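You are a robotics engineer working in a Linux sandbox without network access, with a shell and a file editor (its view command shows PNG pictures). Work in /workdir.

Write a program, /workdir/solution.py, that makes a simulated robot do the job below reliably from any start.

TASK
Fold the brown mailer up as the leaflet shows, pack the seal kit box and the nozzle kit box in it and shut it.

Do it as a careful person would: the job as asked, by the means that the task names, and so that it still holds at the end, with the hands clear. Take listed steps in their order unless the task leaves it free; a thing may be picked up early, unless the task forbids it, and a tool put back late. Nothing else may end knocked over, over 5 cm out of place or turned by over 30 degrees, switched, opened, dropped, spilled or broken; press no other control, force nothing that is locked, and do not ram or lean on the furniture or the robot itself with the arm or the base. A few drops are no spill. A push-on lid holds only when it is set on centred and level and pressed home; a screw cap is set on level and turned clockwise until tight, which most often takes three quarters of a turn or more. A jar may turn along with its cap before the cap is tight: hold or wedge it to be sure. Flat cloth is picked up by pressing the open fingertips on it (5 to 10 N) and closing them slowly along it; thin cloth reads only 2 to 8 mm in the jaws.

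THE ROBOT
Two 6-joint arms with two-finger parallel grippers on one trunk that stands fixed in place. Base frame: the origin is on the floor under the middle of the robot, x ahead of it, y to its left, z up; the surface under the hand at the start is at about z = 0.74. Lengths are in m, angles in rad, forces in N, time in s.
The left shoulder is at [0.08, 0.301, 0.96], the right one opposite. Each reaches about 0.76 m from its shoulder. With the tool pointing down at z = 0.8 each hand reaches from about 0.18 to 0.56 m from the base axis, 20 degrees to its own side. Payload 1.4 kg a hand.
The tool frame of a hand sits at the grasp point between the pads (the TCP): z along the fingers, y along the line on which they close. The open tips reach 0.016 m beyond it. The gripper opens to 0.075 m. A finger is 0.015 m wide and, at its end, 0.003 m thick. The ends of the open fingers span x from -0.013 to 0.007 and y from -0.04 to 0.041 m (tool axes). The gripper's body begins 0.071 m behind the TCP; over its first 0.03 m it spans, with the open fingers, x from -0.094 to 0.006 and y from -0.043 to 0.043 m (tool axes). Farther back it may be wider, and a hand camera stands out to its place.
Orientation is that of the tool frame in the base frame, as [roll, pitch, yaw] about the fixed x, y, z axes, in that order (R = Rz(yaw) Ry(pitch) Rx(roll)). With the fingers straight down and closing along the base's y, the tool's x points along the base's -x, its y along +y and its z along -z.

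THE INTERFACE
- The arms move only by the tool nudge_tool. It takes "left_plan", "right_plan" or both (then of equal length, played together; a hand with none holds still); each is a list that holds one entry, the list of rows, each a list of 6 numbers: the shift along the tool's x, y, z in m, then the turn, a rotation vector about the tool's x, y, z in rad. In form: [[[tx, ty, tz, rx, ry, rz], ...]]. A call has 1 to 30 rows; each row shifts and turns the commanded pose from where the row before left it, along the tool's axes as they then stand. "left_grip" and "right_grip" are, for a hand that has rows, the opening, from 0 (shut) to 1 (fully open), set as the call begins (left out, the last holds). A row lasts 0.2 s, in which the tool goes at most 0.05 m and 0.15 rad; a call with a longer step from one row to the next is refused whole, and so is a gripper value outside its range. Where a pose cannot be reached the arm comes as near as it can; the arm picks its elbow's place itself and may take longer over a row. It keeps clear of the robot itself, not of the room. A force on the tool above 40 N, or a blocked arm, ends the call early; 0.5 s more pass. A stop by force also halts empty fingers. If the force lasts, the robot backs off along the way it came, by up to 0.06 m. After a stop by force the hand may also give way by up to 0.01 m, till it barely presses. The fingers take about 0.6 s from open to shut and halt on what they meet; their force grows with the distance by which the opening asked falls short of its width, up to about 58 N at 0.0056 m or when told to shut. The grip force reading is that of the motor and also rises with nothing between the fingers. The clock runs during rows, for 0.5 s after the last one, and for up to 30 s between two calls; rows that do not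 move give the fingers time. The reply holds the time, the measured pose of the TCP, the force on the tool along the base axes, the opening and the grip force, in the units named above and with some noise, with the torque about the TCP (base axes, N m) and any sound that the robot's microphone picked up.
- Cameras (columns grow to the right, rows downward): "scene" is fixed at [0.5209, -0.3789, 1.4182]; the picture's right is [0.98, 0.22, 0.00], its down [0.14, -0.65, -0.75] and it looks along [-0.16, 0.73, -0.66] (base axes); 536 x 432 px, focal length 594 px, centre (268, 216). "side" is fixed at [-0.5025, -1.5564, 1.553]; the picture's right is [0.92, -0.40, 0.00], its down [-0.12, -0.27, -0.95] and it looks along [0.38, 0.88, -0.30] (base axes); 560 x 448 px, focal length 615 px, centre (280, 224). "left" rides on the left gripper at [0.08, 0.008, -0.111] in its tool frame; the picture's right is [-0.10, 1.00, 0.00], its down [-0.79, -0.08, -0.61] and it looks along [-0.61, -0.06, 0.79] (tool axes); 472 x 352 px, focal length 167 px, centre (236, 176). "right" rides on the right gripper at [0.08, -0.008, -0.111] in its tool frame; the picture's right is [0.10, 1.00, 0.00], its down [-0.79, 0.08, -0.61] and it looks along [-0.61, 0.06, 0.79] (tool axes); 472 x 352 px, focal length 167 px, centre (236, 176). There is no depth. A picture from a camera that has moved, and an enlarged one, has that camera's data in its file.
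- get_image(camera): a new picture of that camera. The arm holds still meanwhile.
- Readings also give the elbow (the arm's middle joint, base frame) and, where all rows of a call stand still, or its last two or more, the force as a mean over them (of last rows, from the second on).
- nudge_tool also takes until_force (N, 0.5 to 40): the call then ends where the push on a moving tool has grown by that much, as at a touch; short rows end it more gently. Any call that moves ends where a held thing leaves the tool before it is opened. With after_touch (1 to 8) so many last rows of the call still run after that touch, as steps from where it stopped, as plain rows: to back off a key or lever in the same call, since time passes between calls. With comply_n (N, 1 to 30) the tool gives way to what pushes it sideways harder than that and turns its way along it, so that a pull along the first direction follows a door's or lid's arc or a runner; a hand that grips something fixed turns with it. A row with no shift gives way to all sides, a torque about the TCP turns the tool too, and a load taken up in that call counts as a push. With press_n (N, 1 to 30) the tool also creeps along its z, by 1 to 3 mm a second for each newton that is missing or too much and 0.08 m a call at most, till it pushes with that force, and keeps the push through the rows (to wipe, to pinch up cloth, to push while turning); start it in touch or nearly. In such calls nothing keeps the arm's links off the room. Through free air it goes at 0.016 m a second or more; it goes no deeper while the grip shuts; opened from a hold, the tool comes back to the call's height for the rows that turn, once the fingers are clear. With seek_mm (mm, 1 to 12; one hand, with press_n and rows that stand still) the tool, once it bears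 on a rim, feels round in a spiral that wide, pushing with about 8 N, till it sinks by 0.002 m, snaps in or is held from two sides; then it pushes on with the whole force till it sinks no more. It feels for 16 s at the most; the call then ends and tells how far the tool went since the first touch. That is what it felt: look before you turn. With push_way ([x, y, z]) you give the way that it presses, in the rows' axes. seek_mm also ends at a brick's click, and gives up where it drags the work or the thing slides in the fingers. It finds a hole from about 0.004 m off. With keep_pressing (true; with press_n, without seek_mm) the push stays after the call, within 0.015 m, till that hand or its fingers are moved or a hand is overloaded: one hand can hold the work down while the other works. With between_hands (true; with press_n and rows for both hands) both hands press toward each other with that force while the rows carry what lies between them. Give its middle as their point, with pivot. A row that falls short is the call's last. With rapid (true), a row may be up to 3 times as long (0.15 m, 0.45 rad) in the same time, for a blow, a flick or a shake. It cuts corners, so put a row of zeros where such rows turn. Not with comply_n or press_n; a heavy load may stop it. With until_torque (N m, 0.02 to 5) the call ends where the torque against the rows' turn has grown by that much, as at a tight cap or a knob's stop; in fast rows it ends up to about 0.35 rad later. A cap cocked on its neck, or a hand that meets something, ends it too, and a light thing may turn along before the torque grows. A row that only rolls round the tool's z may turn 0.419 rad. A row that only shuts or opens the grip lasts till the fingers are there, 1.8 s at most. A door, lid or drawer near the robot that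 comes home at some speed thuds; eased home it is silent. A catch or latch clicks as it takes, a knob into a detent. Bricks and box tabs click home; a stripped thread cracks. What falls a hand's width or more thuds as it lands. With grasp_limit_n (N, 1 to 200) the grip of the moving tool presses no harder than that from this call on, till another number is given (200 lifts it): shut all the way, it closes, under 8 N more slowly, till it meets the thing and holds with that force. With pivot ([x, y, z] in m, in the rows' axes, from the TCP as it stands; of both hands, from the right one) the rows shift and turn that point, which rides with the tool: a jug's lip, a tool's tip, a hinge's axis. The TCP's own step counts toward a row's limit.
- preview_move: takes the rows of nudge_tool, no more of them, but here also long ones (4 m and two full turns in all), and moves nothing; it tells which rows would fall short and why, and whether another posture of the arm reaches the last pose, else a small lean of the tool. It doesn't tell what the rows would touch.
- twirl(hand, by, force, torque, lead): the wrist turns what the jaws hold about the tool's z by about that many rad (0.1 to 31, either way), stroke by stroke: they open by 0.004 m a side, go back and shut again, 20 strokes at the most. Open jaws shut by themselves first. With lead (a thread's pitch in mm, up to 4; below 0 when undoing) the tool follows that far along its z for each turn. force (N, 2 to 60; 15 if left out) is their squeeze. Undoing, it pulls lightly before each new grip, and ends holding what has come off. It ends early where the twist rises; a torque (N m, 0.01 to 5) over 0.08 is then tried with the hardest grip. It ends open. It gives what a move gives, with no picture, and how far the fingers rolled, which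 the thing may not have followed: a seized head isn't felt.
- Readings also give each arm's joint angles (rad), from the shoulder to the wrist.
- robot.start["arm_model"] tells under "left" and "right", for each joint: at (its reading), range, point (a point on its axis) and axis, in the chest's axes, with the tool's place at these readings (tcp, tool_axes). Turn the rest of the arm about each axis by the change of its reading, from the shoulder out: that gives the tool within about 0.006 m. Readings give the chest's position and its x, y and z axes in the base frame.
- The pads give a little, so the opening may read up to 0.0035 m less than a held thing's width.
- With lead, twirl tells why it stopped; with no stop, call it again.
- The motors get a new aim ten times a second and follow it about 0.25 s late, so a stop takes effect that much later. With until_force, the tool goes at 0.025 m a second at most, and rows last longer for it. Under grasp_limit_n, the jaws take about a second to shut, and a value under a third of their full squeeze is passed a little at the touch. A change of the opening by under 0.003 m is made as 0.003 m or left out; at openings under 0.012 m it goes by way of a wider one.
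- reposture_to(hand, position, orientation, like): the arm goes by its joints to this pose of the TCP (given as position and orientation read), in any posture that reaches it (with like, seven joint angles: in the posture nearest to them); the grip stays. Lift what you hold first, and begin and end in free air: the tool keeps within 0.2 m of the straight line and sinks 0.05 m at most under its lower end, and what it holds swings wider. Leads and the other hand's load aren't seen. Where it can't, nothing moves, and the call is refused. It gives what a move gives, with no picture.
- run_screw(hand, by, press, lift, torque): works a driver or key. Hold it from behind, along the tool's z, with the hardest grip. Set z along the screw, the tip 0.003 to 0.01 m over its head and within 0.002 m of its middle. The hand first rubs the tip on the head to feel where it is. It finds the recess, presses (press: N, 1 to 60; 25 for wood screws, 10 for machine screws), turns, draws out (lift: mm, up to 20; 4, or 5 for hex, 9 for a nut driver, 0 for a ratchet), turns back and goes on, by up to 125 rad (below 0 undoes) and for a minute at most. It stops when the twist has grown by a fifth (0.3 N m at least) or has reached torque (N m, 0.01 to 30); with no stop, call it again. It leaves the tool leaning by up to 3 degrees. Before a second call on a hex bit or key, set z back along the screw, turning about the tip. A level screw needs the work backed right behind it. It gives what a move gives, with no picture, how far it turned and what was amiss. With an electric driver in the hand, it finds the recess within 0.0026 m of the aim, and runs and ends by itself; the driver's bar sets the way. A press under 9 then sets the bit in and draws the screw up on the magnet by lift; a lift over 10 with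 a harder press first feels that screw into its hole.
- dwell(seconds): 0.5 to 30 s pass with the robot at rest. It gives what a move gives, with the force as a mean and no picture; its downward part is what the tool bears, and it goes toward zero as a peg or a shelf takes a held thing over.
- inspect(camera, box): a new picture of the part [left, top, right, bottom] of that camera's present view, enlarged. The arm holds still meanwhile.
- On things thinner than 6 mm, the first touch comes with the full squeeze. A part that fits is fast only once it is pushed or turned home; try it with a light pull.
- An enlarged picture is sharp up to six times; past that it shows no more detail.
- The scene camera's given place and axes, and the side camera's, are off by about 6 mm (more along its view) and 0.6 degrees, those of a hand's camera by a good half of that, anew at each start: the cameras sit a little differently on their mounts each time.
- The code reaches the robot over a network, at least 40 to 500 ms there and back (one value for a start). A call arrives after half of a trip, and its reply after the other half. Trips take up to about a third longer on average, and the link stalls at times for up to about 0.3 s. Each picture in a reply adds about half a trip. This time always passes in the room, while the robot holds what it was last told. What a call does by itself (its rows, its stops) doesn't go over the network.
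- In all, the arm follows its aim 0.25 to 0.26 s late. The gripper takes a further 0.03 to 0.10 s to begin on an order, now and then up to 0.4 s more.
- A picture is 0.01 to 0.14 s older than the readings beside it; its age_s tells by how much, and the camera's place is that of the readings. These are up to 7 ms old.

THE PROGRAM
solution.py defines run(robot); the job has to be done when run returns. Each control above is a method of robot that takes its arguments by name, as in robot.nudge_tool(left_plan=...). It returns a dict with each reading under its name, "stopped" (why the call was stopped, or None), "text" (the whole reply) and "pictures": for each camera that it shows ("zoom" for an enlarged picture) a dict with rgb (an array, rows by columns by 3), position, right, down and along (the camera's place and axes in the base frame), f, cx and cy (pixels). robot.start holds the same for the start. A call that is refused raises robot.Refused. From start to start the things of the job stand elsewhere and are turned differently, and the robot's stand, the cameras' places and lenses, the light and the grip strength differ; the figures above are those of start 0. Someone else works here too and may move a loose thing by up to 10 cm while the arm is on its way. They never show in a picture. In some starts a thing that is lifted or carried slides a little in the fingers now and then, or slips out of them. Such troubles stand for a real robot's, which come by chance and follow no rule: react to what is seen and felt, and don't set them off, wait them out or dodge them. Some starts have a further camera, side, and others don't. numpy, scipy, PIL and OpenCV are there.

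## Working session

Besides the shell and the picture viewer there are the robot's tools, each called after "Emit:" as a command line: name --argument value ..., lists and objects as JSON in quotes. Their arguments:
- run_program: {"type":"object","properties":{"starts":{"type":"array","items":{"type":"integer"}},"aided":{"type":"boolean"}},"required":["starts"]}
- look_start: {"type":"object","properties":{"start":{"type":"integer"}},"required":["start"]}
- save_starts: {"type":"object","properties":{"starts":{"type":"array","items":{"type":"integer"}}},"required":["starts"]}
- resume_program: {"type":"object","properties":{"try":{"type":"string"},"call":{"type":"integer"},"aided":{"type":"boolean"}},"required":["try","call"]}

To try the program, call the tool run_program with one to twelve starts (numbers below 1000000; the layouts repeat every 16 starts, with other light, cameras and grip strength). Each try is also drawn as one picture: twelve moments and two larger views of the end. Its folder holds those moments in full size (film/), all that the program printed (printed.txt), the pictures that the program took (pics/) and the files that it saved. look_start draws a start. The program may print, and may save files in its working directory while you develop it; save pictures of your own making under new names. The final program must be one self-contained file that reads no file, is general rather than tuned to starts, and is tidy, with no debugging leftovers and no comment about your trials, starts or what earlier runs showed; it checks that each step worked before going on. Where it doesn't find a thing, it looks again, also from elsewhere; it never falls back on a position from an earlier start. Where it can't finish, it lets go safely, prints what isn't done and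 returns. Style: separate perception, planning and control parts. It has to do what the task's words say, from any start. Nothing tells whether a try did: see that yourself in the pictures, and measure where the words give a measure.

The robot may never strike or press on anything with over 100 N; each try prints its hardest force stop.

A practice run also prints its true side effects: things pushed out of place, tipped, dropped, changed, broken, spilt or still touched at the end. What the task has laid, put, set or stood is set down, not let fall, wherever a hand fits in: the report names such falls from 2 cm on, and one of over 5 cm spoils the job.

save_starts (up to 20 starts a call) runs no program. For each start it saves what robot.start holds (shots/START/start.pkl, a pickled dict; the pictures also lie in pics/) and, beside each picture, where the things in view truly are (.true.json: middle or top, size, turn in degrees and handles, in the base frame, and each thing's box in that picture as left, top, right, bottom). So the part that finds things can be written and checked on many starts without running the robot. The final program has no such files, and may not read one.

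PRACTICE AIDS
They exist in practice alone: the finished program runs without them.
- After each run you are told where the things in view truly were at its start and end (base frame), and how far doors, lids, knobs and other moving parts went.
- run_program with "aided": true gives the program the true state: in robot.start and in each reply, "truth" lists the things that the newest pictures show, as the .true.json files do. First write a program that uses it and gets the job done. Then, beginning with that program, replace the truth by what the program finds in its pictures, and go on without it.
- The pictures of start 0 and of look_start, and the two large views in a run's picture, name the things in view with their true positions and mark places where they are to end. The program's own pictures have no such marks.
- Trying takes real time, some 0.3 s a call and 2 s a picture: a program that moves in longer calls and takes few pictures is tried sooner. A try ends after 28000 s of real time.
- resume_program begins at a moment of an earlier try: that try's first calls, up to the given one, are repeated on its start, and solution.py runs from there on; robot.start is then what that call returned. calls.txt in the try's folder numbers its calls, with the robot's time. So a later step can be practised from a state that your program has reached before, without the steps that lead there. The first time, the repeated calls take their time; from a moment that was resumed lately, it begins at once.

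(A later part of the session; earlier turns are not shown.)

```bash
cd /workdir; cat p/j_job.py p/i_hands.py
```

```text
# ======================================================================================
# The job
# ======================================================================================

def stages(kits):
    """The steps in their order, in groups that can be made without moving the mailer."""
    seal, nozzle = kits
    ears = [Ear(name + " ear") for name in ("left back", "right back", "right front", "left front")]
    return [[Roll("front", WALL_HEIGHT, (-60, -40, 40, 60))],
            [Roll("tuck", TUCK_END - TUCK_Y, (-35, 0, 35)), Hoist(), Crease("front"), Crease("back")],
            ears + [Rock("left"), Rock("right"), Stand(), Wrap("left"), Seat("left"), Wrap("right"), Seat("right")],
            [Drag(seal)], [Pack(seal, 0)], [Drag(nozzle)], [Pack(nozzle, seal.size[2])],
            [Wing("left wing"), Wing("right wing")], [Tuck(), Shut()]]


class Job:
    ATTEMPTS = 9

    def __init__(self, robot):
        self.arms = Arms(robot)
        self.eyes, self.kits = Eyes(self.arms), kit_boxes()
        self.scene = Scene(None, dict.fromkeys(CREASES, 0.0), None)
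        self.hands = Hands(self.arms, self.eyes, self.scene)

    def sight(self, hand):
        """Looks at the flat blank to learn where a hand truly is. Gives the view, if it served."""
        model = self.arms.models[hand]
        view = self.eyes.view(hand, self.scene.points(), (15, 4) if len(model.sightings) < 3 else (8, 1.5))
        if not locate_camera(view, self.scene.mailer):
            log('  sight', hand, 'failed', locate_camera.fit.count, locate_camera.fit.agreement)  #D
            return []
        self.arms.calibrate(hand, model.sightings + [(self.arms.joints(hand), view.camera)])
        return [view]

    def find_blank(self):
        """Finds the flat blank from where the cameras are, and makes a first, wary map of the table."""
        arms, eyes, scene = self.arms, self.eyes, self.scene
        views = {name: eyes.view(name, None, (15, 4) if name in HANDS else (10, 1.5)) for name in ("scene",) + HANDS}
        blank, score = find_blank([views["scene"]])
        if score < .6:
            blank, score = find_blank(views.values())
        located = [name for name, view in views.items() if locate_camera(view, blank)]
        eyes.scene_camera = views["scene"].camera
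        for hand in HANDS:
            arms.calibrate(hand, [(arms.joints(hand), views[hand].camera)] if hand in located else [])
        rough = Ground.around(*bare_table(views.values(), blank, [], Ground.CELL))
        under_arms = np.any([Ground.within(np.vstack(arms.points(hand)), 40) for hand in HANDS], 0)
        scene.mailer, scene.bare = blank, Ground(np.clip(rough.heights, 35, np.where(under_arms, 110, 300)), rough.table)
        log('blank', xyw(blank), score, located)  #D
        return bool(located)

    def calibrate(self):
        """Looks at the blank from all round with each hand. Gives the views if they agree with each other."""
        arms, eyes, scene, views = self.arms, self.eyes, self.scene, []
        for hand in HANDS:
            self.hands.park(OTHER[hand])
            for number, tool in enumerate(survey_poses(hand, arms.models[hand].mount, self.hands.router(hand), scene.mailer, 7)):
                try:
                    arms.travel(hand, tool, FULL_OPENING, scene)
                except Trouble:
                    continue
                views += self.sight(hand) + ([eyes.view(hand)] if number % 3 == 2 else [])
        self.hands.park_both()
        close, last = eyes.view("scene", scene.points(), (10, 1.5)), self.sight("left") + self.sight("right")
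        log('residuals', *[model.misfits for model in arms.models.values()], len(last))  #D
        steady = all(len(model.misfits) > 5 and np.median(model.misfits) < 2.5 for model in arms.models.values())
        if not (steady and last and locate_camera(close, scene.mailer)):
            return None
        eyes.scene_camera = close.camera
        return views + self.views()

    def survey(self):
        """Finds the flat blank, calibrates the cameras and the arms on it, finds the kit boxes and maps the table."""
        arms, eyes, scene = self.arms, self.eyes, self.scene
        for _ in range(4):
            views = self.find_blank() and self.calibrate()
            if views:
                break
            self.hands.park_both()
        else:
            raise Trouble("the flat mailer is not in sight")
        change = frame_error(arms.models)
        eyes.scene_camera, scene.mailer = change @ eyes.scene_camera, change @ scene.mailer
        for view in views:
            view.camera = change @ view.camera
        for hand, model in arms.models.items():
            arms.calibrate(hand, [(q, change @ camera) for q, camera in model.sightings])
        for kit in self.kits:
            self.find_kit(kit, views)
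        dump(views, blank=scene.mailer, kits=[kit.place for kit in self.kits])  #D
        scene.bare, scene.kits = Ground.around(*bare_table(views, scene.mailer, self.kits, Ground.CELL)), list(self.kits)

    def views(self, points=None):
        return [self.eyes.view(name, points) for name in ("scene",) + HANDS]

    def close_views(self, kit, place):
        points = apply(place, kit.corners * 1.4)
        return [self.eyes.view(name, points) for name in self.eyes.facing(points)]

    def spot(self, kit, place, views=None):
        """Looks closely for a kit box near this pose. Tells whether it is there."""
        views = views or self.close_views(kit, place)
        found = fit_kit(kit, views, place)
        dump(views, kit=kit.name, place=place, found=found)  #D
        kit.place = kit.place if found is None else found
        return found is not None

    def views_from_elsewhere(self, place):
        """Pictures of the table round a place, from one pose of a hand after another."""
        for hand in sorted(HANDS, key=lambda hand: np.linalg.norm(SHOULDER[hand] - place_of(place))):
            self.hands.park(OTHER[hand])
            for tool in survey_poses(hand, self.arms.models[hand].mount, self.hands.router(hand), place, 3):
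                self.arms.travel(hand, tool, FULL_OPENING, self.scene)
                yield [self.eyes.view(hand), self.eyes.view("scene")]

    def find_kit(self, kit, views):
        """Finds a kit box on the table, in these pictures or else from elsewhere."""
        for views in itertools.chain([views], self.views_from_elsewhere(self.scene.mailer if kit.place is None else kit.place)):
            if any(self.spot(kit, place) for place in kit_candidates(kit, views)):
                return
        raise Trouble(f"the {kit.name} is not in sight")

    def find_mailer(self, guesses, loose):
        """Finds how the mailer lies and how far its creases are bent, near these guesses or else farther off."""
        scene = self.scene
        for attempt in range(4):
            self.hands.park_both()
            views = self.views(np.vstack([apply(mailer, card_points(angles)) for mailer, angles in guesses[:2]]))
            fit, shapes = fit_mailer(views, guesses, loose), [angles for _, angles in guesses]
            report(self, views, guesses, loose, fit)  #D
            if fit.agreement > (.78 if attempt else .88) and fit.count > 120:
                scene.mailer, scene.angles = fit.mailer, fit.angles | dict.fromkeys(locked(fit.angles), 90.0)
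                return
            if fit.agreement < .6:
                views = self.views()
                fits = [fit_mailer(views, [(place, angles) for angles in shapes], loose) for place in search_mailer(views, shapes[0], scene.mailer)]
                fit = max(fits, key=lambda fit: fit.agreement)
            scene.mailer, guesses = fit.mailer, [(fit.mailer, angles) for angles in shapes + [fit.angles]]
            loose = [name for name in CREASES if name in loose or attempt and name not in locked(fit.angles)]
        raise Trouble("the mailer is not in sight")

    def look(self, step, before):
        """Finds what has come of a step that was begun with the mailer at `before`."""
        scene, states = self.scene, [step.angles, *step.options[0].states, {**step.angles, **step.outcome()}]
        if isinstance(step, (Wrap, Seat)) and self.arms.clicks:
            heard = dict.fromkeys((step.side + " top", step.side + " inner"), 90.0)
            scene.angles, *states = (state | heard for state in (scene.angles, *states))
        guesses = [(scene.mailer, scene.angles)] + [(before @ state.get("place", np.eye(4)), state) for state in states]
        self.find_mailer(guesses, [name for name in CREASES if np.ptp([state[name] for state in states]) > 10])
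        if isinstance(step, (Drag, Pack)) and not self.spot(step.kit, step.kit.place):
            self.find_kit(step.kit, self.views())
        scene.kits = [kit for kit in self.kits if kit in scene.kits and kit is not getattr(step, "kit", None) or not kit.lies_in(scene.mailer)]
        views = [self.eyes.view("scene")] if scene.kits else []
        for kit in scene.kits:
            if kit_gone(kit, views) and not self.spot(kit, kit.place):
                self.find_kit(kit, self.views())
                log('   kit moved', kit.name, xyw(kit.place))  #D

    def check(self, hand, kit=None):
        """With a hand poised, makes sure that the mailer, or else this kit box, is where it was when the step was planned."""
        scene = self.scene
        if kit:
            planned, views = kit.place, self.close_views(kit, kit.place)
            seen = self.spot(kit, planned, views)
            if carry_length(planned, kit.place) > 20 or not seen and kit_gone(kit, views):
                raise Trouble(f"the {kit.name} has been moved")
            return
        views = [self.eyes.view(name, scene.points()) for name in ("scene", OTHER[hand])]
        fit = CardFit(views, scene.mailer, scene.angles, (20, 5)).refine((8, 5, 4, 3))
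        if fit.agreement < .85 or carry_length(fit.mailer, scene.mailer) > 3: log('   check', fit.agreement, fit.count, xyw(inverse(scene.mailer) @ fit.mailer))  #D
        if carry_length(fit.mailer, scene.mailer) > 7 if fit.agreement > .6 else mailer_gone(scene.mailer, scene.angles, views):
            dump(views, guesses=[(scene.mailer, scene.angles)], loose=[])  #D
            raise Trouble("the mailer has been moved")

    def attempt(self, step, choice):
        """Makes a step and looks at what came of it. Tells whether it went as planned."""
        log('STEP', step.name, choice.hand, f'{choice.cost:.1f}', *[f'{k}={np.round(v, 1)}' for k, v in choice.notes.items() if np.ndim(v) < 2])  #D
        before = self.scene.mailer
        try:
            self.hands.make(step, choice, self.check)
            made = True
        except Trouble as trouble:
            print(f"{step.name}: {trouble}")
            log('TROUBLE', trouble); self.hands.note('trouble')  #D
            self.hands.let_go()
            made = False
        self.scene.failures += [(hand, before @ strokes.tools[0, 0])
                                for hand, strokes in ((choice.hand, choice.stroke), (OTHER[choice.hand], choice.hold)) if strokes and not made]
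        self.look(step, before)
        return made

    def move_mailer(self, goal):
        """Slides the mailer to a place, with a new grip as often as it takes."""
        scene = self.scene
        if goal is not scene.mailer: log('MOVE', xyw(scene.mailer), xyw(goal))  #D
        for _ in range(8):
            way = find_slide(scene, goal) if carry_length(scene.mailer, goal) > 14 else None
            if way is None:
                return
            leads = ((Lead if has_handle(scene) else Shove)(inverse(scene.mailer) @ way[:count], angles=dict(scene.angles)) for count in (15, 12, 9, 6, 4))
            lead, choice = next(((lead, choice) for lead in leads if (choice := lead.choose(scene)) and choice.cost < 4), (None, None))
            if not lead:
                raise Trouble("no arm can move the mailer")
            self.attempt(lead, choice)

    def make_room(self, steps, stay):
        """Moves the mailer to where as many as possible of these steps can be made."""
        steps = in_turn(steps, dict(self.scene.angles))
        for count in sorted({len(steps), (len(steps) + 1) // 2, 1}, reverse=True):
            place = find_place(steps[:count], self.scene, stay)
            if place is not None:
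                return self.move_mailer(place)
        raise Trouble("there is no room for it")

    def work(self, stage):
        scene, placed = self.scene, False
        for number, step in enumerate(stage):
            made, scene.failures, self.arms.effort = step.SHOWS, [], 1.0
            for attempt in itertools.count():
                if made and step.done(scene):
                    break
                if attempt == self.ATTEMPTS:
                    raise Trouble(f"{step.name} did not work")
                choice = placed and (step := replace(step, angles=dict(scene.angles))).choose(scene)
                if not choice or attempt % 3 == 2:
                    self.make_room(stage[number:], stay=bool(choice) or not placed)
                    choice, placed = (step := replace(step, angles=dict(scene.angles))).choose(scene), True
                if choice:
                    made = self.attempt(step, choice) or step.SHOWS
            self.passed(step)  #D


class Hands:
    """Makes the strokes that have been planned. Each begins with the hand at its first station."""
    SETTING_TIME = 10       # a crease that is held bent for so long springs back less

    def __init__(self, arms, eyes, scene):
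        self.arms, self.eyes, self.scene = arms, eyes, scene
        self.lookouts = {}

    def router(self, hand, avoid=None):
        other = self.arms.points(OTHER[hand])
        return Router(hand, FULL_OPENING, self.scene, [np.vstack(both) for both in zip(other, avoid)] if avoid else other)

    def park(self, hand, avoid=None):
        """Takes a hand out of the way, to where its camera sees the mailer. `avoid` is where the other arm is to go."""
        arms, router = self.arms, self.router(hand, avoid)
        place, tool = self.lookouts.get(hand, (None, None))
        if place is None or carry_length(place, self.scene.mailer) > 45 or router.clearance(solve(hand, tool[None]))[0] < 20:
            tool = lookout(hand, arms.models[hand].mount, router, self.scene.points(), place_of(self.eyes.scene_camera))
            self.lookouts[hand] = self.scene.mailer, tool
        if max(apart(arms.last[hand].tool, tool)) > 3:
            arms.travel(hand, tool, arms.opening(hand), self.scene)

    def park_both(self):
        """Parks both hands as far as it can. The one may have to wait for the other."""
        for hand in sorted(HANDS, key=lambda hand: -self.arms.tool(hand)[2, 3]) * 2:
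            with suppress(Trouble):
                self.park(hand)

    def clear_for(self, hand, strokes):
        """Parks the other hand clear of a stroke, and of the card as the stroke moves it."""
        card = apply(self.scene.mailer, np.vstack([card_points(state)[::12] for state in strokes.states]))
< truncated lines 264-276 >
...ne.mailer @ hold.tools[0, 0]), hold.openings[0, 0], self.scene)

    def hold(self, hand, hold):
        """Presses the card down with the fingertips, or takes it by the front wall."""
        arms, tool = self.arms, self.scene.mailer @ hold.tools[0, 0]
        if "at" in hold.notes:
            arms.move({hand: [Way(tool, at=hold.notes["at"][0]), Way(tool, -hold.press * Z, hold.notes["at"][0])]}, step=5)
        else:
            arms.move({hand: [Way(tool)]})
            self.pinch(hand, "the front wall")
            arms.move({hand: [Way(tool, -hold.press * Z)]})

    def release(self, hand, hold):
        arms, tool = self.arms, self.scene.mailer @ hold.tools[0, 0]
        arms.move({hand: [Way(tool)]}, rest=1)
        if "at" not in hold.notes:
            arms.grip(hand, hold.openings[0, 0])
        arms.move({hand: [Way(self.poised(hold, tool))]})

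    def pinch(self, hand, what, force=40):
        self.arms.grip(hand, 0, force, rest=5)
        if self.arms.opening(hand) < .8:
            raise Trouble(f"{what} is not in the {hand} hand")

    def let_go(self):
        """Stops pressing and holding, and draws each hand that is near the card back and up."""
        arms = self.arms
        arms.move({hand: [Way(arms.tool(hand))] for hand in HANDS}, rest=2)
        for hand in HANDS:
            if arms.grips[hand] < arms.opening(hand) - .8:
                arms.grip(hand, min(arms.opening(hand) + 18, FULL_OPENING))
        for hand in sorted(HANDS, key=lambda hand: -arms.tool(hand)[2, 3]):
            tools = arms.tool(hand) @ pose(np.outer(range(0, 71, 10), -Z))
            tools = np.concatenate([tools, pose(np.outer(np.arange(0, TABLE_Z + 140 - tools[-1, 2, 3], 10), Z)) @ tools[-1]])
            q = solve(hand, tools)
            gaps = np.minimum(arm_gap(arm_parts(hand, q, FULL_OPENING), arms.points(OTHER[hand])), 1000 * (joint_margin(q) - .04))
            count = np.argmin(np.r_[gaps >= min(gaps[0], 10) - 3, False])
            if np.linalg.norm(self.scene.points() - place_of(tools[0]), axis=1).min() < 80:
                arms.move({hand: [Way(tool) for tool in tools[:count]]}, step=11)

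    def roll(self, roll, choice, squeeze=9):
        arms, mailer, hand, notes, press = self.arms, self.scene.mailer, choice.hand, choice.notes, roll.PRESS

        def way(lean, opening, height=0.0, force=press, pull=0.0):
            tool, pin = roll.tool(notes, lean, opening, height)
            return Way(mailer @ tool, -force * Z - pull * mailer[:3, :3] @ PANELS[roll.flap].out, pin)

        arms.move({hand: [way(-3.5, FULL_OPENING, 12, 0)]})
        for _ in range(6):
            flat = roll.rest < 8
            leans = (-3.5, 0, 3, 6, 10, 18, 26, 34) if flat else np.linspace(0, notes["lean"], 7)
            arms.move({hand: [way(leans[0], FULL_OPENING, force=0), way(leans[0], FULL_OPENING)]}, step=5)
            ways = [way(lean, roll.opening(lean, roll.carried(lean)) - 3, pull=3) for lean in leans]
            arms.move({hand: ways[:1]}, rest=5, openings={hand: roll.length - 15 if flat else 0}, grasp_limit_n=squeeze)
            w0 = arms.opening(hand)  #D
            arms.move({hand: ways[1:]}, swing=2.5 if flat else 4.5, rest=1)
            self.note(f'rest {roll.rest:.0f} w0 {w0:.1f} w {arms.opening(hand):.1f}')  #D
            bend = roll.carried(leans[-1]) if arms.opening(hand) > roll.length - 12.5 or not flat else 0
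            if bend - leans[-1] > 40:
                arms.move({hand: [way(notes["lean"], BOARD, force=.7 * press)]}, step=10, rest=2, grasp_limit_n=2 * squeeze)
                bend = roll.END if arms.opening(hand) < 20 else bend
            if bend >= roll.END:
                arms.wait(self.SETTING_TIME)
            arms.move({hand: [way(leans[-1] * .9, FULL_OPENING, 0, press / 2)]}, step=15, rest=1, openings={hand: FULL_OPENING},
                      grasp_limit_n=200)
            arms.move({hand: [way(leans[-1] * .6, FULL_OPENING, 0, 4), way(leans[-1] * .3, FULL_OPENING, 6, 0)]})
            if bend >= roll.END:
                return
            if not bend:
                break
            roll = roll.raised(max(roll.rest, .85 * sprung_back(bend)))
        raise Trouble(f"the {roll.flap} flap did not come up")

    def hoist(self, hoist, choice):
        arms, mailer, hand, notes = self.arms, self.scene.mailer, choice.hand, choice.notes
        ways = [Way(mailer @ hoist.tool(notes, station), mailer[:3, :3] @ hoist.force(station), (TUCK_END - TUCK_Y - hoist.DEPTH) * Z)
                for station in hoist.stations(notes["lean"])]
        arms.move({hand: ways[:1]})
        self.pinch(hand, "the tuck flap", 200)
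        arms.move({hand: ways[1:hoist.FARTHEST + 1]}, step=10, swing=5, rest=2)
        self.note('farthest')  #D
        arms.wait(self.SETTING_TIME)
        arms.move({hand: ways[hoist.FARTHEST + 1:]}, step=10, swing=5, rest=1)
        self.leave(choice)

    def leave(self, choice):
        """Opens the hand and takes it to the last station."""
        self.arms.grip(choice.hand, choice.stroke.openings[0, -1])
        self.arms.move({choice.hand: [Way(self.scene.mailer @ choice.stroke.tools[0, -1])]})

    def sweep(self, sweep, choice):
        arms, mailer, hand, notes = self.arms, self.scene.mailer, choice.hand, choice.notes

        def way(angle, gap=0.0):
            return Way(mailer @ sweep.tool(notes, angle, gap), mailer[:3, :3] @ sweep.force(notes, angle))

        arms.move({hand: [way(angle) for angle in np.linspace(sweep.angles[sweep.flap], sweep.END + sweep.BEYOND, 13)]}, step=5)
        if sweep.PRESS:
            down = unit(mailer[:3, :3] @ sweep.normal(sweep.END) - 3 * Z)
            arms.move({hand: [Way(way(sweep.END + 8).tool, sweep.PRESS * down)]}, rest=4)
            arms.move({hand: [Way(way(sweep.END).tool, .6 * sweep.PRESS * down)]})
        arms.wait(self.SETTING_TIME)
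        self.note('held')  #D
        back = np.linspace(sweep.END, sprung_back(sweep.END), 4)
        arms.move({hand: [Way(way(angle).tool) for angle in back] + [Way(way(back[-1], 8).tool)]}, step=5)

    def lead(self, lead, choice):
        arms, hand, (_, grip, *way, upright, _) = self.arms, choice.hand, self.scene.mailer @ choice.stroke.tools[0]
        arms.move({hand: [Way(grip)]})
        self.pinch(hand, "the front wall")
        for part in np.array_split(way, 2):
            arms.move({hand: [Way(tool) for tool in part]}, step=10, swing=4, rest=3)
            self.note('part')  #D
        arms.move({hand: [Way(upright, -3 * Z)]}, swing=4, rest=3)
        arms.move({hand: [Way(upright)]})
        self.leave(choice)
        self.scene.mailer = self.scene.mailer @ lead.places[-1]

    def stand(self, _, choice):
        arms, hand, (_, grip, half, upright, _) = self.arms, choice.hand, self.scene.mailer @ choice.stroke.tools[0]
        arms.move({hand: [Way(grip)]})
        self.pinch(hand, "the ear")
        arms.move({hand: [Way(tool, -4 * Z) for tool in (grip, half, upright)]}, swing=4, rest=5)
        self.note('upright')  #D
        arms.move({hand: [Way(upright)]})
        self.leave(choice)

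    def wrap(self, wrap, choice):
        arms, mailer, hand, notes = self.arms, self.scene.mailer, choice.hand, choice.notes
        lead, other = np.zeros(3), OTHER[hand]
        arms.move({hand: [Way(mailer @ choice.stroke.tools[0, 1])]})
        for station in wrap.stations():
            tool, opening = wrap.tool(notes, station)
            arms.move({hand: [Way(mailer @ pose(lead) @ tool, mailer[:3, :3] @ wrap.force(station))]}, step=9, rest=int(station[1] > 100),
                      openings={hand: opening}, grasp_limit_n=200)
            if opening > 0:
                lead = np.clip(lead + (0, .4, .6) * place_of(tool - inverse(mailer) @ arms.tool(hand)), -25, 25)
            if station[1] in (55, 120, 160): self.note(f'{station[1]} lead {lead[1:]}')  #D
        arms.grip(hand, 0, 25)
        self.note('pinched')  #D
        self.scene.angles.update(wrap.state(wrap.stations()[-1]))
        for _ in range(3):
            if not arms.clicks:
                self.pinch_again(hand, mailer @ pose(wrap.HIGHER * Z) @ tool)
            if not arms.clicks:
                self.release(other, choice.hold)
                self.park(other)
                self.lock(wrap, hand)
                self.approach_hold(other, choice.hold)
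                self.hold(other, choice.hold)
        arms.move({hand: [Way(arms.tool(hand))]}, rest=3, openings={hand: 38}, grasp_limit_n=200)
        self.note('opened')  #D
        arms.move({hand: [Way(arms.last[hand].tool @ pose(-85 * Z))]})
        self.note('left')  #D

    def pinch_again(self, hand, tool):
        """Eases the grip on a side wall, creeps to this pose and takes the wall anew."""
        arms, aim = self.arms, tool
        arms.move({hand: [Way(arms.tool(hand))]}, rest=2, openings={hand: 16}, grasp_limit_n=200)
        for _ in range(3):
            arms.move({hand: [Way(aim)]}, rest=1)
            aim = pose(.8 * place_of(tool - arms.tool(hand))) @ aim
        arms.grip(hand, 0, 18, rest=6)
        self.note('again')  #D

    def lock(self, wrap, hand):
        """Rolls the hand that pinches a side wall inward against its own grip, until the tab clicks into its slot."""
        arms, mailer = self.arms, self.scene.mailer
        pinch = arms.tool(hand)
        for angle, moment in ((0, 0), (3, 800), (7, 1300), (11, 1500), (15, 1600), (19, 1700)):
            if not arms.clicks:
                twist = -SIDES[wrap.side] * moment * mailer[:3, 1]
                arms.move({hand: [Way(mailer @ wrap.rolled(inverse(mailer) @ pinch, angle), -15 * Z, moment=twist)]}, swing=2, rest=2)
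                self.note(f'rolled {angle} clicks {arms.clicks} g{arms.reading[hand+"_grasp_force"]} roll {np.degrees(to_rotvec(inverse(mailer)@arms.tool(hand)@inverse(pinch)@mailer))}')  #D
        arms.move({hand: [Way(pinch, -8 * Z), Way(pinch)]}, swing=4, rest=1)
        self.note('unrolled')  #D

    def press(self, step, choice):
        arms, hand, at, (above, *way) = self.arms, choice.hand, choice.notes["at"], self.scene.mailer @ choice.stroke.tools[0]
        arms.move({hand: [Way(tool, at=at) for tool in way] + [Way(way[-1], -step.PRESS * Z, at)]}, step=5, rest=2)
        self.note('pressed')  #D
        arms.wait(step.SECONDS)
        arms.move({hand: [Way(way[-1]), Way(above)]})

    def slide(self, choice, force=7):
        """Presses the fingertips down at the second station and draws along what they press on. Gives the shift."""
        arms, hand, at, (_, *way, away) = self.arms, choice.hand, choice.notes["at"], self.scene.mailer @ choice.stroke.tools[0]
        shift = place_of(way[-1] - way[0])
        arms.move({hand: [Way(way[0], at=at), Way(way[0], -force * Z, at)]}, step=5, rest=2)
        self.note('pressed')  #D
        arms.move({hand: [Way(tool, force * (.4 * unit(shift) - Z), at) for tool in way]}, step=8, rest=2)
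        self.note('dragged')  #D
        arms.move({hand: [Way(way[-1]), Way(away)]})
        return pose(shift)

    def drag(self, drag, choice):
        drag.kit.place = self.slide(choice) @ drag.kit.place

    def shove(self, _, choice):
        self.scene.mailer = self.slide(choice) @ self.scene.mailer

    def tuck(self, tuck, choice):
        arms, mailer, hand, lead = self.arms, self.scene.mailer, choice.hand, np.zeros(3)
        for station in tuck.stations():
            tool, opening, at = tuck.tool(choice.notes, station)
            force = mailer[:3, :3] @ (0, station[4], -station[5])
            arms.move({hand: [Way(mailer @ pose(lead) @ tool, force, at)]}, step=7, swing=5, rest=1, openings={hand: opening}, grasp_limit_n=200)
            lag = apply(tool, at) - apply(inverse(mailer) @ arms.tool(hand), at)
            lead = np.clip(lead + .6 * (lag - 3 * Y), (0, 0, -6), (0, 15, 10 if station[0] < 55 else 2))
            self.note(f'{np.round(station[:2])} lag {lag[1:]}')  #D
        arms.move({hand: [Way(mailer @ tool, -12 * Z, at)]})
        arms.wait(self.SETTING_TIME)
        arms.move({hand: [Way(mailer @ tool), Way(mailer @ choice.stroke.tools[0, -1])]})

    def pack(self, pack, choice, check):
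        arms, hand, kit, scene = self.arms, choice.hand, pack.kit, self.scene
        grasp, (over, placed) = kit.place @ choice.notes["grasp"], scene.mailer @ choice.stroke.tools[0, 2:4]

        def held():
            return abs(arms.opening(hand) - kit.size[1]) < 6

        def carry(tool):
            arms.travel(hand, tool, kit.size[1], scene.without(kit), (Solid([kit.corners], 8, 2, 30), inverse(choice.notes["grasp"])))
            if not held():
                raise Trouble(f"the {kit.name} has slipped out of the hand")

        def set_down(tool, opening):
            arms.move({hand: [Way(pose(20 * Z) @ tool), Way(tool, -2 * Z)]}, step=6, rest=2)
            self.note('placed')  #D
            if (arms.tool(hand) - tool)[2, 3] > 17:
                raise Trouble(f"the {kit.name} has met something on its way down")
            arms.move({hand: [Way(tool)]}, rest=3, openings={hand: opening})
            kit.place = tool @ inverse(choice.notes["grasp"])

        arms.move({hand: [Way(pose(25 * Z) @ grasp), Way(grasp)]}, rest=1)
        arms.grip(hand, 0, 20, rest=6)
        self.note('grasped')  #D
        if not held():
            raise Trouble(f"the {kit.name} is not in the hand")
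        try:
            arms.move({hand: [Way(pose(30 * Z) @ grasp)]}, rest=3)
            carry(over)
            self.note('over')  #D
            check(hand)
            set_down(placed, choice.stroke.openings[0, 4])
        except Trouble:
            if held():
                carry(pose(30 * Z) @ grasp)
                set_down(grasp, FULL_OPENING)
            raise
        arms.move({hand: [Way(pose(20 * Z) @ placed), Way(over)]})

    def make(self, step, choice, check):
        """Makes a step. `check` is given the first hand to arrive, just before it touches anything."""
        hand, other, self.arms.clicks = choice.hand, OTHER[choice.hand], 0
        strokes = {Roll: self.roll, Hoist: self.hoist, Sweep: self.sweep, Shove: self.shove, Lead: self.lead, Stand: self.stand, Wrap: self.wrap,
                   Seat: self.press, Shut: self.press, Drag: self.drag, Pack: partial(self.pack, check=check), Tuck: self.tuck}
        if choice.hold:
            self.clear_for(other, choice.hold)
            self.approach_hold(other, choice.hold)
            check(other)
            self.hold(other, choice.hold)
            self.approach(hand, choice.stroke)
        else:
            self.clear_for(hand, choice.stroke)
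            self.approach(hand, choice.stroke)
            check(hand, getattr(step, "kit", None))
        next(stroke for kind, stroke in strokes.items() if isinstance(step, kind))(step, choice)
        if choice.hold:
            self.release(other, choice.hold)
        self.scene.angles.update(step.outcome())
```

```bash
cd /workdir; cat p/f_plan.py
```

```text
# ======================================================================================
# Planning: what is where, and clear ways for the arms
# ======================================================================================

class Ground:
    """A map of the table's plane: where the table is, and how high whatever stands round the work place may be."""
    CELL = 10
    CELLS = map_cells(CELL)

    def __init__(self, heights, table):
        self.heights, self.table = heights, table
        self.tops = np.full(heights.shape, -1000.0)
        for cells, drop in ((1, 0), (2, 15), (3, 40)):
            spread = cv2.dilate(heights, cv2.getStructuringElement(cv2.MORPH_ELLIPSE, (2 * cells + 1,) * 2))
            self.tops = np.maximum(self.tops, np.where(spread > 0, TABLE_Z + spread - drop, -1000))

    @classmethod
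    def within(cls, points, margin=0.0):
        """The cells within the hull of these points."""
        sides = ConvexHull(points[:, :2]).equations
        return (cls.CELLS @ sides[:, :2].T + sides[:, 2] <= margin).all(-1)

    @classmethod
    def around(cls, seen, bare, ceilings):
        """Only the bare table and the gap between it and the robot are free. The broader a thing, the higher it may be."""
        regions, _ = ndimage.label(bare)
        bare = regions == np.bincount(regions[bare]).argmax()
        table = cls.within(cls.CELLS[bare & seen], -cls.CELL)
        gap = cls.within(np.vstack([cls.CELLS[bare], block((-200, -560), (TRUNK_FRONT + 60, 560))])) & ~table
        gap &= ndimage.binary_propagation(cls.CELLS[..., 0] < TRUNK_FRONT, mask=gap & ~bare) | bare
        depth = ndimage.distance_transform_edt(~(bare | gap)) * cls.CELL
        return cls(np.where(depth > 0, np.clip(3.5 * (depth - cls.CELL), 30, ceilings), 0), table | bare & seen)

    @lru_cache(8)
    def with_blocks(self, blocks):
        """The map with these things on it, each given by its corners."""
        heights = self.heights
        for corners in map(np.array, blocks):
            heights = np.maximum(heights, self.within(corners) * (corners[:, 2].max() - TABLE_Z))
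        return Ground(heights, self.table)

    @cached_property
    def room(self):
        """How far each cell is from the nearest thing."""
        return (ndimage.distance_transform_edt(self.heights == 0) - ndimage.distance_transform_edt(self.heights > 0) - .5) * self.CELL

    @cached_property
    def support(self):
        """How far each cell is within the table's edge."""
        return (ndimage.distance_transform_edt(self.table) - ndimage.distance_transform_edt(~self.table)) * self.CELL

    def at(self, values, points):
        cells = np.rint((points[..., :2] - self.CELLS[0, 0]) / self.CELL).astype(int)
        return values.ravel()[np.ravel_multi_index((cells[..., 0], cells[..., 1]), values.shape, "clip")]

    def clearance(self, points):
        return (points[..., 2] - self.at(self.tops, points)).min(-1)


def blocks(*things):
    """Things, each given by points on it, as a key for the map that has them on it."""
    return tuple(tuple(map(tuple, points[ConvexHull(points).vertices].round())) for points in things)


@dataclass
class Scene:
    """The mailer's pose and crease angles, the kit boxes that are not yet in it, and the bare surroundings."""
    mailer: np.ndarray
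    angles: dict
    bare: Ground
    kits: list = field(default_factory=list)
    failures: list = field(default_factory=list)        # hands, each with a pose from which the present step has failed

    @property
    def ground(self):
        return self.bare.with_blocks(blocks(*(kit.outline for kit in self.kits)))

    def points(self):
        return apply(self.mailer, card_points(self.angles))

    def without(self, kit):
        return replace(self, kits=[other for other in self.kits if other is not kit])


def carry_length(a, b):
    """One measure for how far apart two poses are."""
    distance, angle = apart(a, b)
    return np.hypot(distance, 3 * angle)


def above_trunk(points):
    return np.maximum(points[..., 0] - TRUNK_FRONT, points[..., 2] - TRUNK_TOP).min(-1) - 20


def room_clearance(parts, ground, wary=0):
    """Room left between an arm and the table, the things on it and the robot's own trunk, columns and mast."""
    fingers, palm, wrist, forearm = parts_points(parts[:2]), *(parts_points([part]) for part in parts[2:])
    every, hand = np.concatenate([fingers, palm, wrist, forearm], -2), np.concatenate([fingers, palm], -2)
    return np.min([above_trunk(every) - wary,
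                   np.hypot(hand[..., 0] - SHOULDER["left"][0], np.abs(hand[..., 1]) - SHOULDER["left"][1]).min(-1) - 95,
                   np.hypot(every[..., 0], every[..., 1]).min(-1) - 70,
                   every[..., fingers.shape[-2]:, 2].min(-1) - TABLE_Z - 4, ground.clearance(every)], 0)


def arm_gap(parts, other, touching=True):
    """Room left between an arm and the points of the other one, beyond what the robot insists on and, if asked, between the hands."""
    hand, told_hand, arm = other
    gaps = [parts_distance(parts[3:], told_hand) - 32, parts_distance(parts[:3], arm) - 32, parts_distance(parts[3:], arm) - 50]
    return np.min(gaps + ([parts_distance(parts[:2], hand) - 12, parts_distance(parts[2:3], hand) - 22] if touching else []), 0)


class Router:
    """Finds ways through free air for one arm while everything else stands still."""
    ROOM = 12

    def __init__(self, hand, opening, scene, other_arm, load=None, wary=0):
        """`wary` is the further room to leave to the robot's own body and other arm."""
        self.hand, self.opening, self.ground, self.other_arm = hand, opening, scene.ground, other_arm
        self.card, self.load, self.wary = scene.points(), load, wary
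        self.random = np.random.default_rng(wary)

    def clearance(self, q, stride=3):
        parts = arm_parts(self.hand, q, self.opening)
        room = [parts_distance(parts, self.card[::stride]) - BOARD / 2, room_clearance(parts, self.ground, self.wary) + 8,
                arm_gap(parts, self.other_arm) + 8 - self.wary, place_of(parts[2][1])[..., 2] - TABLE_Z,
                np.where(joint_margin(q) > .05, np.inf, -100)]
        if self.load:
            solid, grip = self.load
            places = parts[2][1] @ grip
            points = apply(places, solid.points)
            room += [solid.distance(places, self.card[::stride]), self.ground.clearance(points),
                     points[..., 2].min(-1) - TABLE_Z]
        return np.min(room, 0)

    def way_out(self, q, bends=2):
        """Corner points of the way from a tight place into free air that keeps the most room, in few straight pieces."""
        tool, steps = forward(self.hand, q), np.arange(0, 160, 6.0)
        here = self.clearance(q[None], 1)[0]
        if here > self.ROOM + 3:
            return [q]
        ways = vec(*[(0, 0, -1)] + [way for way in itertools.product((0, 1, -1), (0, 1, -1), (-3, -1.2, -.3)) if any(way[:2])])
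        ways = np.vstack([unit(ways) @ tool[:3, :3].T, Z])
        paths = solve(self.hand, pose(ways[:, None] * steps[:, None]) @ tool)
        room = np.array([self.clearance(path, 1) for path in paths])
        least = np.minimum.accumulate(np.c_[room[:, 1], room[:, 1:]], 1)
        score = np.minimum(least - here, 2) - .004 * steps - .1 * np.linalg.norm(ways - ways[0], axis=1)[:, None]
        usable = least > min(here - 1.5, 3)
        done = usable & (room > self.ROOM + 3)
        if done.any():
            return [q, paths.reshape(-1, 6)[np.where(done, score, -np.inf).argmax()]]
        usable[:, :2] = False
        if not bends or not usable.any():
            raise Trouble(f"the {self.hand} hand has no clear way in or out")
        return [q] + self.way_out(paths.reshape(-1, 6)[np.where(usable, score + room + .05 * steps, -np.inf).argmax()], bends - 1)

    @staticmethod
    def line(a, b):
        return np.linspace(a, b, int(np.abs((b - a) * (5, 5, 4, 3, 2.5, 1.2)).sum() * 6) + 2)

    def free(self, a, b):
        return self.clearance(self.line(a, b)).min() > self.ROOM

    def connect(self, start, goal):
        """Corner points of a way between two postures, found by growing a tree from each."""
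        if self.free(start, goal):
            return [start, goal]
        trees = [[(start, None)], [(goal, None)]]
        for attempt in range(1200):
            aim = start + self.random.random() * (goal - start) + self.random.normal(0, .25 + attempt / 1500, 6)
            ends = []
            for tree in trees[::1 if attempt % 2 else -1]:
                near = min(tree, key=lambda node: np.abs(node[0] - aim).sum())
                line = self.line(near[0], aim)
                reached = np.argmin(np.r_[self.clearance(line)[1:] > self.ROOM, False])
                if not reached:
                    break
                tree.append((line[reached], near))
                ends.append(line[reached])
                aim = ends[0]
            if len(ends) == 2 and np.allclose(*ends):
                return self.shorten(self.branch(trees[0][-1])[::-1] + self.branch(trees[1][-1])[1:])
        raise Trouble(f"the {self.hand} arm has no clear way")

    @staticmethod
    def branch(node):
        return [node[0]] + (Router.branch(node[1]) if node[1] else [])

    def shorten(self, corners):
        for _ in range(3):
            points = [p for a, b in zip(corners, corners[1:]) for p in np.linspace(a, b, 3, endpoint=False)] + corners[-1:]
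            corners, at = points[:1], 0
            while at < len(points) - 1:
                at = next((k for k in range(len(points) - 1, at + 1, -1) if self.free(points[at], points[k])), at + 1)
                corners.append(points[at])
        return corners

    def route(self, start, goal):
        """Hand poses for the way through free air, and for the way in to the goal."""
        leave, arrive = self.way_out(start), self.way_out(goal)[::-1]
        corners = self.connect(leave[-1], arrive[0])
        through = leave + [q for a, b in zip(corners, corners[1:]) for q in self.line(a, b)[1:]]
        return forward(self.hand, np.array(through)), forward(self.hand, np.array(arrive))


# ======================================================================================
# Planning: choosing among ways to make a stroke
# ======================================================================================

@dataclass
class Strokes:
    """Candidates for one stroke of a hand, in the mailer's frame. Axis 0 counts candidates, axis 1 stations.

    `states` are the crease angles at each station. The fingertips may touch the panels in `touched`,
    and the whole fingers those in `held`. `press` is the most that the hand pushes down.
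    """
    tools: np.ndarray
    openings: np.ndarray
    states: list
    cost: np.ndarray
    touched: tuple = ()
    held: tuple = ()
    notes: dict = field(default_factory=dict)
    press: float = 0

    def __post_init__(self):
        self.openings = np.broadcast_to(self.openings, self.tools.shape[:2]).astype(float)
        self.cost = np.broadcast_to(self.cost, len(self.tools)).astype(float)

    def __len__(self):
        return len(self.tools)

    def __getitem__(self, which):
        return replace(self, tools=self.tools[which], openings=self.openings[which], cost=self.cost[which],
                       notes={name: values[which] for name, values in self.notes.items()})

    def keep(self, room, least, enough, weight):
        """Drops the candidates with too little room and charges the others for what they lack."""
        return replace(self, cost=self.cost + weight * (1 - np.minimum(room / enough, 1)) ** 2)[room >= least]

    def __add__(self, other):
        def both(a, b):
            return np.concatenate([a, b])
        return replace(self, tools=both(self.tools, other.tools), openings=both(self.openings, other.openings),
                       cost=both(self.cost, other.cost), notes={name: both(self.notes[name], other.notes[name]) for name in self.notes})

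    def best(self, count):
        return self[np.argsort(self.cost)[:count]]

    def thinned(self, count):
        """So many of the candidates: most of the cheap ones and fewer of the dear."""
        if len(self) <= count:
            return self
        shuffled = np.random.default_rng(0).permutation(len(self))
        share = np.linspace(0, 1, count) ** 2
        return self[shuffled[np.argsort(self.cost[shuffled], kind="stable")][np.arange(count) + (share * (len(self) - count)).astype(int)]]


def clear_of_card(strokes, slack=0):
    """The candidates whose hand touches the card only where it should, or elsewhere bends it by `slack` at the most."""
    room = np.full(len(strokes), np.inf)
    for station in np.argsort(-np.abs(np.arange(len(strokes.states)) - len(strokes.states) / 2)):
        alive = np.flatnonzero(room + slack >= 1)
        state = strokes.states[station]
        others = [name for name in PANELS if name not in strokes.touched + strokes.held]
        apart_from, touched, everything = card_points(state, others), card_points(state, strokes.touched), card_points(state)[::3]
        for some in np.array_split(alive, len(alive) // 200 + 1) if len(alive) else ():
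            tools = strokes.tools[some, station]
            fingers = finger_parts(tools, strokes.openings[some, station])
            tips = cKDTree(np.vstack([place_of(places) for _, places in fingers]))
            near = np.vstack([apart_from[tips.query(apart_from, distance_upper_bound=125)[0] < 125],
                              touched[tips.query(touched)[0] > 18]])
            room[some] = np.min([room[some], parts_distance(fingers, near) - BOARD / 2,
                                 (PALM.distance(tools, everything) - BOARD / 2) * .6 - 1], 0)
    return strokes.keep(room + slack, 1, 8, 3)


def mostly_clear_of_card(strokes):
    """The candidates that are clear of the card; where there are hardly any, also those that brush it."""
    for slack in (0, 3, 6, 10):
        clear = clear_of_card(strokes, slack)
        if len(clear) >= 6:
            break
    return clear


def within_reach(strokes, hand, mailer):
    margin = joint_margin(solve(hand, mailer @ strokes.tools)).min(1)
    return strokes.keep(margin, .08, .3, 1.5)


def pressing_parts(hand, q, opening, press):
    """The arm as it is told to go, so as to push down with this force."""
    return arm_parts(hand, command_for(hand, q, -press * Z), opening)


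def clear_of_room(strokes, hand, scene):
    q = solve(hand, scene.mailer @ strokes.tools)
    room = room_clearance(arm_parts(hand, q, strokes.openings), scene.ground)
    if strokes.press:
        room = np.minimum(room, above_trunk(parts_points(pressing_parts(hand, q, strokes.openings, strokes.press))) + 6)
    return strokes.keep(room.min(1), 0, 15, 1.5)


def arm_clear_of_card(strokes, hand, scene):
    room = np.full(len(strokes), np.inf)
    for station, state in enumerate(strokes.states):
        parts = arm_parts(hand, solve(hand, scene.mailer @ strokes.tools[:, station]), 0.0)
        room = np.minimum(room, parts_distance(parts[3:], apply(scene.mailer, card_points(state)[::7])))
    return strokes.keep(room, 8, 20, 1)


def feasible(strokes, hand, scene):
    """The candidates that this arm can make, cheapest first."""
    for tool in (tool for failed, tool in scene.failures if failed == hand):
        strokes = replace(strokes, cost=strokes.cost + 1.2 * np.exp(-(carry_length(tool, scene.mailer @ strokes.tools[:, 0]) / 50) ** 2))
    strokes = clear_of_room(within_reach(strokes, hand, scene.mailer).thinned(300), hand, scene)
    return arm_clear_of_card(strokes, hand, scene).best(300)


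def rough_cost(strokes, hand, places, ground):
    """A quick guess at what the cheapest candidate costs with the mailer at each of these places."""
    strokes, costs = strokes.thinned(70), []
    stations = np.unique(np.linspace(0, len(strokes.states) - 1, 5).round().astype(int))
    marks = vec((-94, -43, -87), (-94, 43, -87), (102, 0, -120), (-44, 0, -211), (-75, 0, -260))
    for some in np.array_split(places, len(places) // 200 + 1):
        tools = some[:, None, None] @ strokes.tools[:, stations]
        margin, points = joint_margin(solve(hand, tools)).min(-1), apply(tools, marks)
        room = np.minimum(ground.clearance(points), above_trunk(points)).min(-1)
        cost = strokes.cost + 1.5 * (1 - np.minimum(margin / .3, 1)) ** 2
        costs.append(np.where((margin > .1) & (room > 5), cost, np.inf).min(1, initial=np.inf))
    return np.concatenate(costs)


def swept_points(strokes, hand, mailer, until=None):
    """Points on the arm through the stations of the first candidate."""
    q, openings = solve(hand, mailer @ strokes.tools[0, :until]), strokes.openings[0, :until]
    return arm_points(arm_parts(hand, q, openings), strokes.press and pressing_parts(hand, q[-1], openings[-1], strokes.press))


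def clear_of_arm(strokes, hand, mailer, other_arm):
    q, openings = solve(hand, mailer @ strokes.tools[:, 0]), strokes.openings[:, 0]
    gap = np.minimum(arm_gap(arm_parts(hand, q, openings), other_arm), arm_gap(pressing_parts(hand, q, openings, strokes.press), other_arm, False))
    return strokes.keep(gap, 0, 20, 1.5)


@dataclass
class Choice:
    """The hand and the candidate for a step, and the candidate with which the other hand holds the card."""
    hand: str
    stroke: Strokes
    hold: Strokes = None

    @property
    def cost(self):
        return self.stroke.cost[0] + (self.hold.cost[0] if self.hold else 0)

    @property
    def notes(self):
        return {name: values[0] for name, values in self.stroke.notes.items()}


def cheapest(choices):
    return min((choice for choice in choices if choice.stroke), key=lambda choice: choice.cost, default=None)


@dataclass
class Step:
    """One step of the job, planned for the shape that the mailer has at `angles`.

    Each kind of step gives its candidates (`strokes`), the angles that it should leave (`outcome`),
    and whether the scene shows that it is `done`.
    """
    angles: dict = field(default=None, kw_only=True)
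    HELD_UNTIL = None       # the station from which on the other hand need not hold the card
    PRESS, PINNED = 0, 18   # the forces with which the hand that makes the step, and the other, press the card down
    SHOWS = True            # whether pictures can tell that the step is still to be made

    def holds(self, states):
        """Candidates for the other hand, if it has to hold the card meanwhile."""
        return None

    def outcome(self):
        return {}

    @cached_property
    def options(self):
        strokes = self.strokes()
        holds = self.holds(strokes.states)
        return mostly_clear_of_card(replace(strokes.thinned(6000), press=self.PRESS)), holds and mostly_clear_of_card(replace(holds, press=self.PINNED))

    def rate(self, places, scene):
        """A quick guess at the step's cost with the mailer at each of these places."""
        (strokes, holds), costs = self.options, [np.full(len(places), np.inf)]
        for hand in HANDS if strokes else ():
            cost = rough_cost(strokes, hand, places, scene.ground)
            if holds:
                crossing = MIRROR[hand] * (places[:, 1, :3] @ place_of(strokes.tools).reshape(-1, 3).mean(0))
                cost += np.maximum(crossing - 30, 0) / 20
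                alive = np.isfinite(cost)
                cost[alive] += rough_cost(holds.thinned(25), OTHER[hand], places[alive], scene.ground).clip(max=3)
            costs.append(cost)
        return np.min(costs, 0)

    def choose(self, scene):
        """The cheapest way to make the step, if there is one."""
        (strokes, holds), choices = self.options, []
        for hand in HANDS:
            options = feasible(strokes, hand, scene)
            if holds is None or not options:
                choices += [Choice(hand, options[:1])] if options else []
                continue
            holders = feasible(holds, OTHER[hand], scene).thinned(120)
            for number in np.unique(np.geomspace(1, len(options), 12).astype(int) - 1) if holders else ():
                option = options[number:number + 1]
                if all(option.cost[0] + holders.cost[0] < choice.cost for choice in choices):
                    swept = swept_points(option, hand, scene.mailer, self.HELD_UNTIL)
                    hold = clear_of_arm(holders, OTHER[hand], scene.mailer, swept).best(1)
                    choices += [Choice(hand, option, hold)] if hold else []
        return cheapest(choices)


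# ======================================================================================
# Planning: where to look from
# ======================================================================================

def in_sight(cameras, points, opening=0):
    """The share of these points that a hand's camera sees past its own fingers."""
    local = apply(inverse(cameras), points)
    across, down = np.moveaxis(local[..., :2] / np.maximum(local[..., 2:], 1), -1, 0)
    lowest = np.select([np.abs(across) > .95, np.abs(across) < opening / 280], [.6, .35], -.14)
    return ((np.abs(across) < 1.3) & (down > -1) & (down < lowest)).mean(-1)


def free_poses(hand, low, high, most_lean, count):
    """Hand poses of all sorts within a box that the arm reaches easily."""
    random, (axes, _) = np.random.default_rng(0), attitudes(most_lean)
    tools = pose(random.uniform(low, high, (count, 3)), random.choice(axes, count))
    return tools[joint_margin(solve(hand, tools)) > .16]


def survey_poses(hand, mount, router, blank, count):
    """Poses, as unlike each other as can be, from which a hand's camera sees much of the flat blank."""
    outline = apply(blank, OUTLINES[1:].reshape(-1, 3)[::3])
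    middle = (outline.mean(0) * 2 + (380, 0, TABLE_Z)) / 3
    tools = free_poses(hand, (250, middle[1] - 230, TABLE_Z + 75), middle + (170, 230, 190), 50, 12000)
    tools = tools[np.argsort(-in_sight(tools @ mount, outline) + np.linalg.norm(place_of(tools) - middle, axis=1) / 1500)[:len(tools) // 5]]
    tools = tools[router.clearance(solve(hand, tools)) > 23]
    if len(tools) < count:
        raise Trouble(f"the {hand} hand cannot look at the blank")
    q, chosen = solve(hand, tools) * (2.5, 1.5, 1.2, 1.2, 1.2, .7), [0]
    while len(chosen) < count:
        chosen.append(np.linalg.norm(q[:, None] - q[chosen], axis=-1).min(1).argmax())
    return tools[sorted(chosen, key=lambda number: q[number, 5])]


def lookout(hand, mount, router, target, watcher):
    """A pose at its own side from which a hand's camera sees these points without hiding them from the watcher."""
    side, middle = -MIRROR[hand], (target.min(0) + target.max(0)) / 2
    tools = free_poses(hand, (210, middle[1] + side * 440 - 110, TABLE_Z + 110), (480, middle[1] + side * 440 + 110, TABLE_Z + 240), 40, 12000)
    eyes = place_of(tools @ mount) - middle
    cost = (6 * (1 - in_sight(tools @ mount, target[::len(target) // 30 + 1])) + ((np.linalg.norm(eyes, axis=1) - 480) / 120) ** 2 +
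            ((np.degrees(np.arcsin(unit(eyes)[:, 2])) - 36) / 14) ** 2 + 2 * (1 + tools[:, 2, 2]) + (solve(hand, tools)[:, 5] / 2) ** 2)
    tools, cost = tools[np.argsort(cost)[:250]], np.sort(cost)[:250]
    q, target = solve(hand, tools), target[::len(target) // 60 + 1]
    sight_lines = np.linspace(target, target + 520 * unit(watcher - target), 14).reshape(-1, 3)
    cost += np.where(router.clearance(q) > 23, 0, np.inf) + 4 * (parts_distance(arm_parts(hand, q, FULL_OPENING), sight_lines) < 12)
    if not np.isfinite(cost).any():
        raise Trouble(f"the {hand} arm has no place to wait")
    return tools[cost.argmin()]
```

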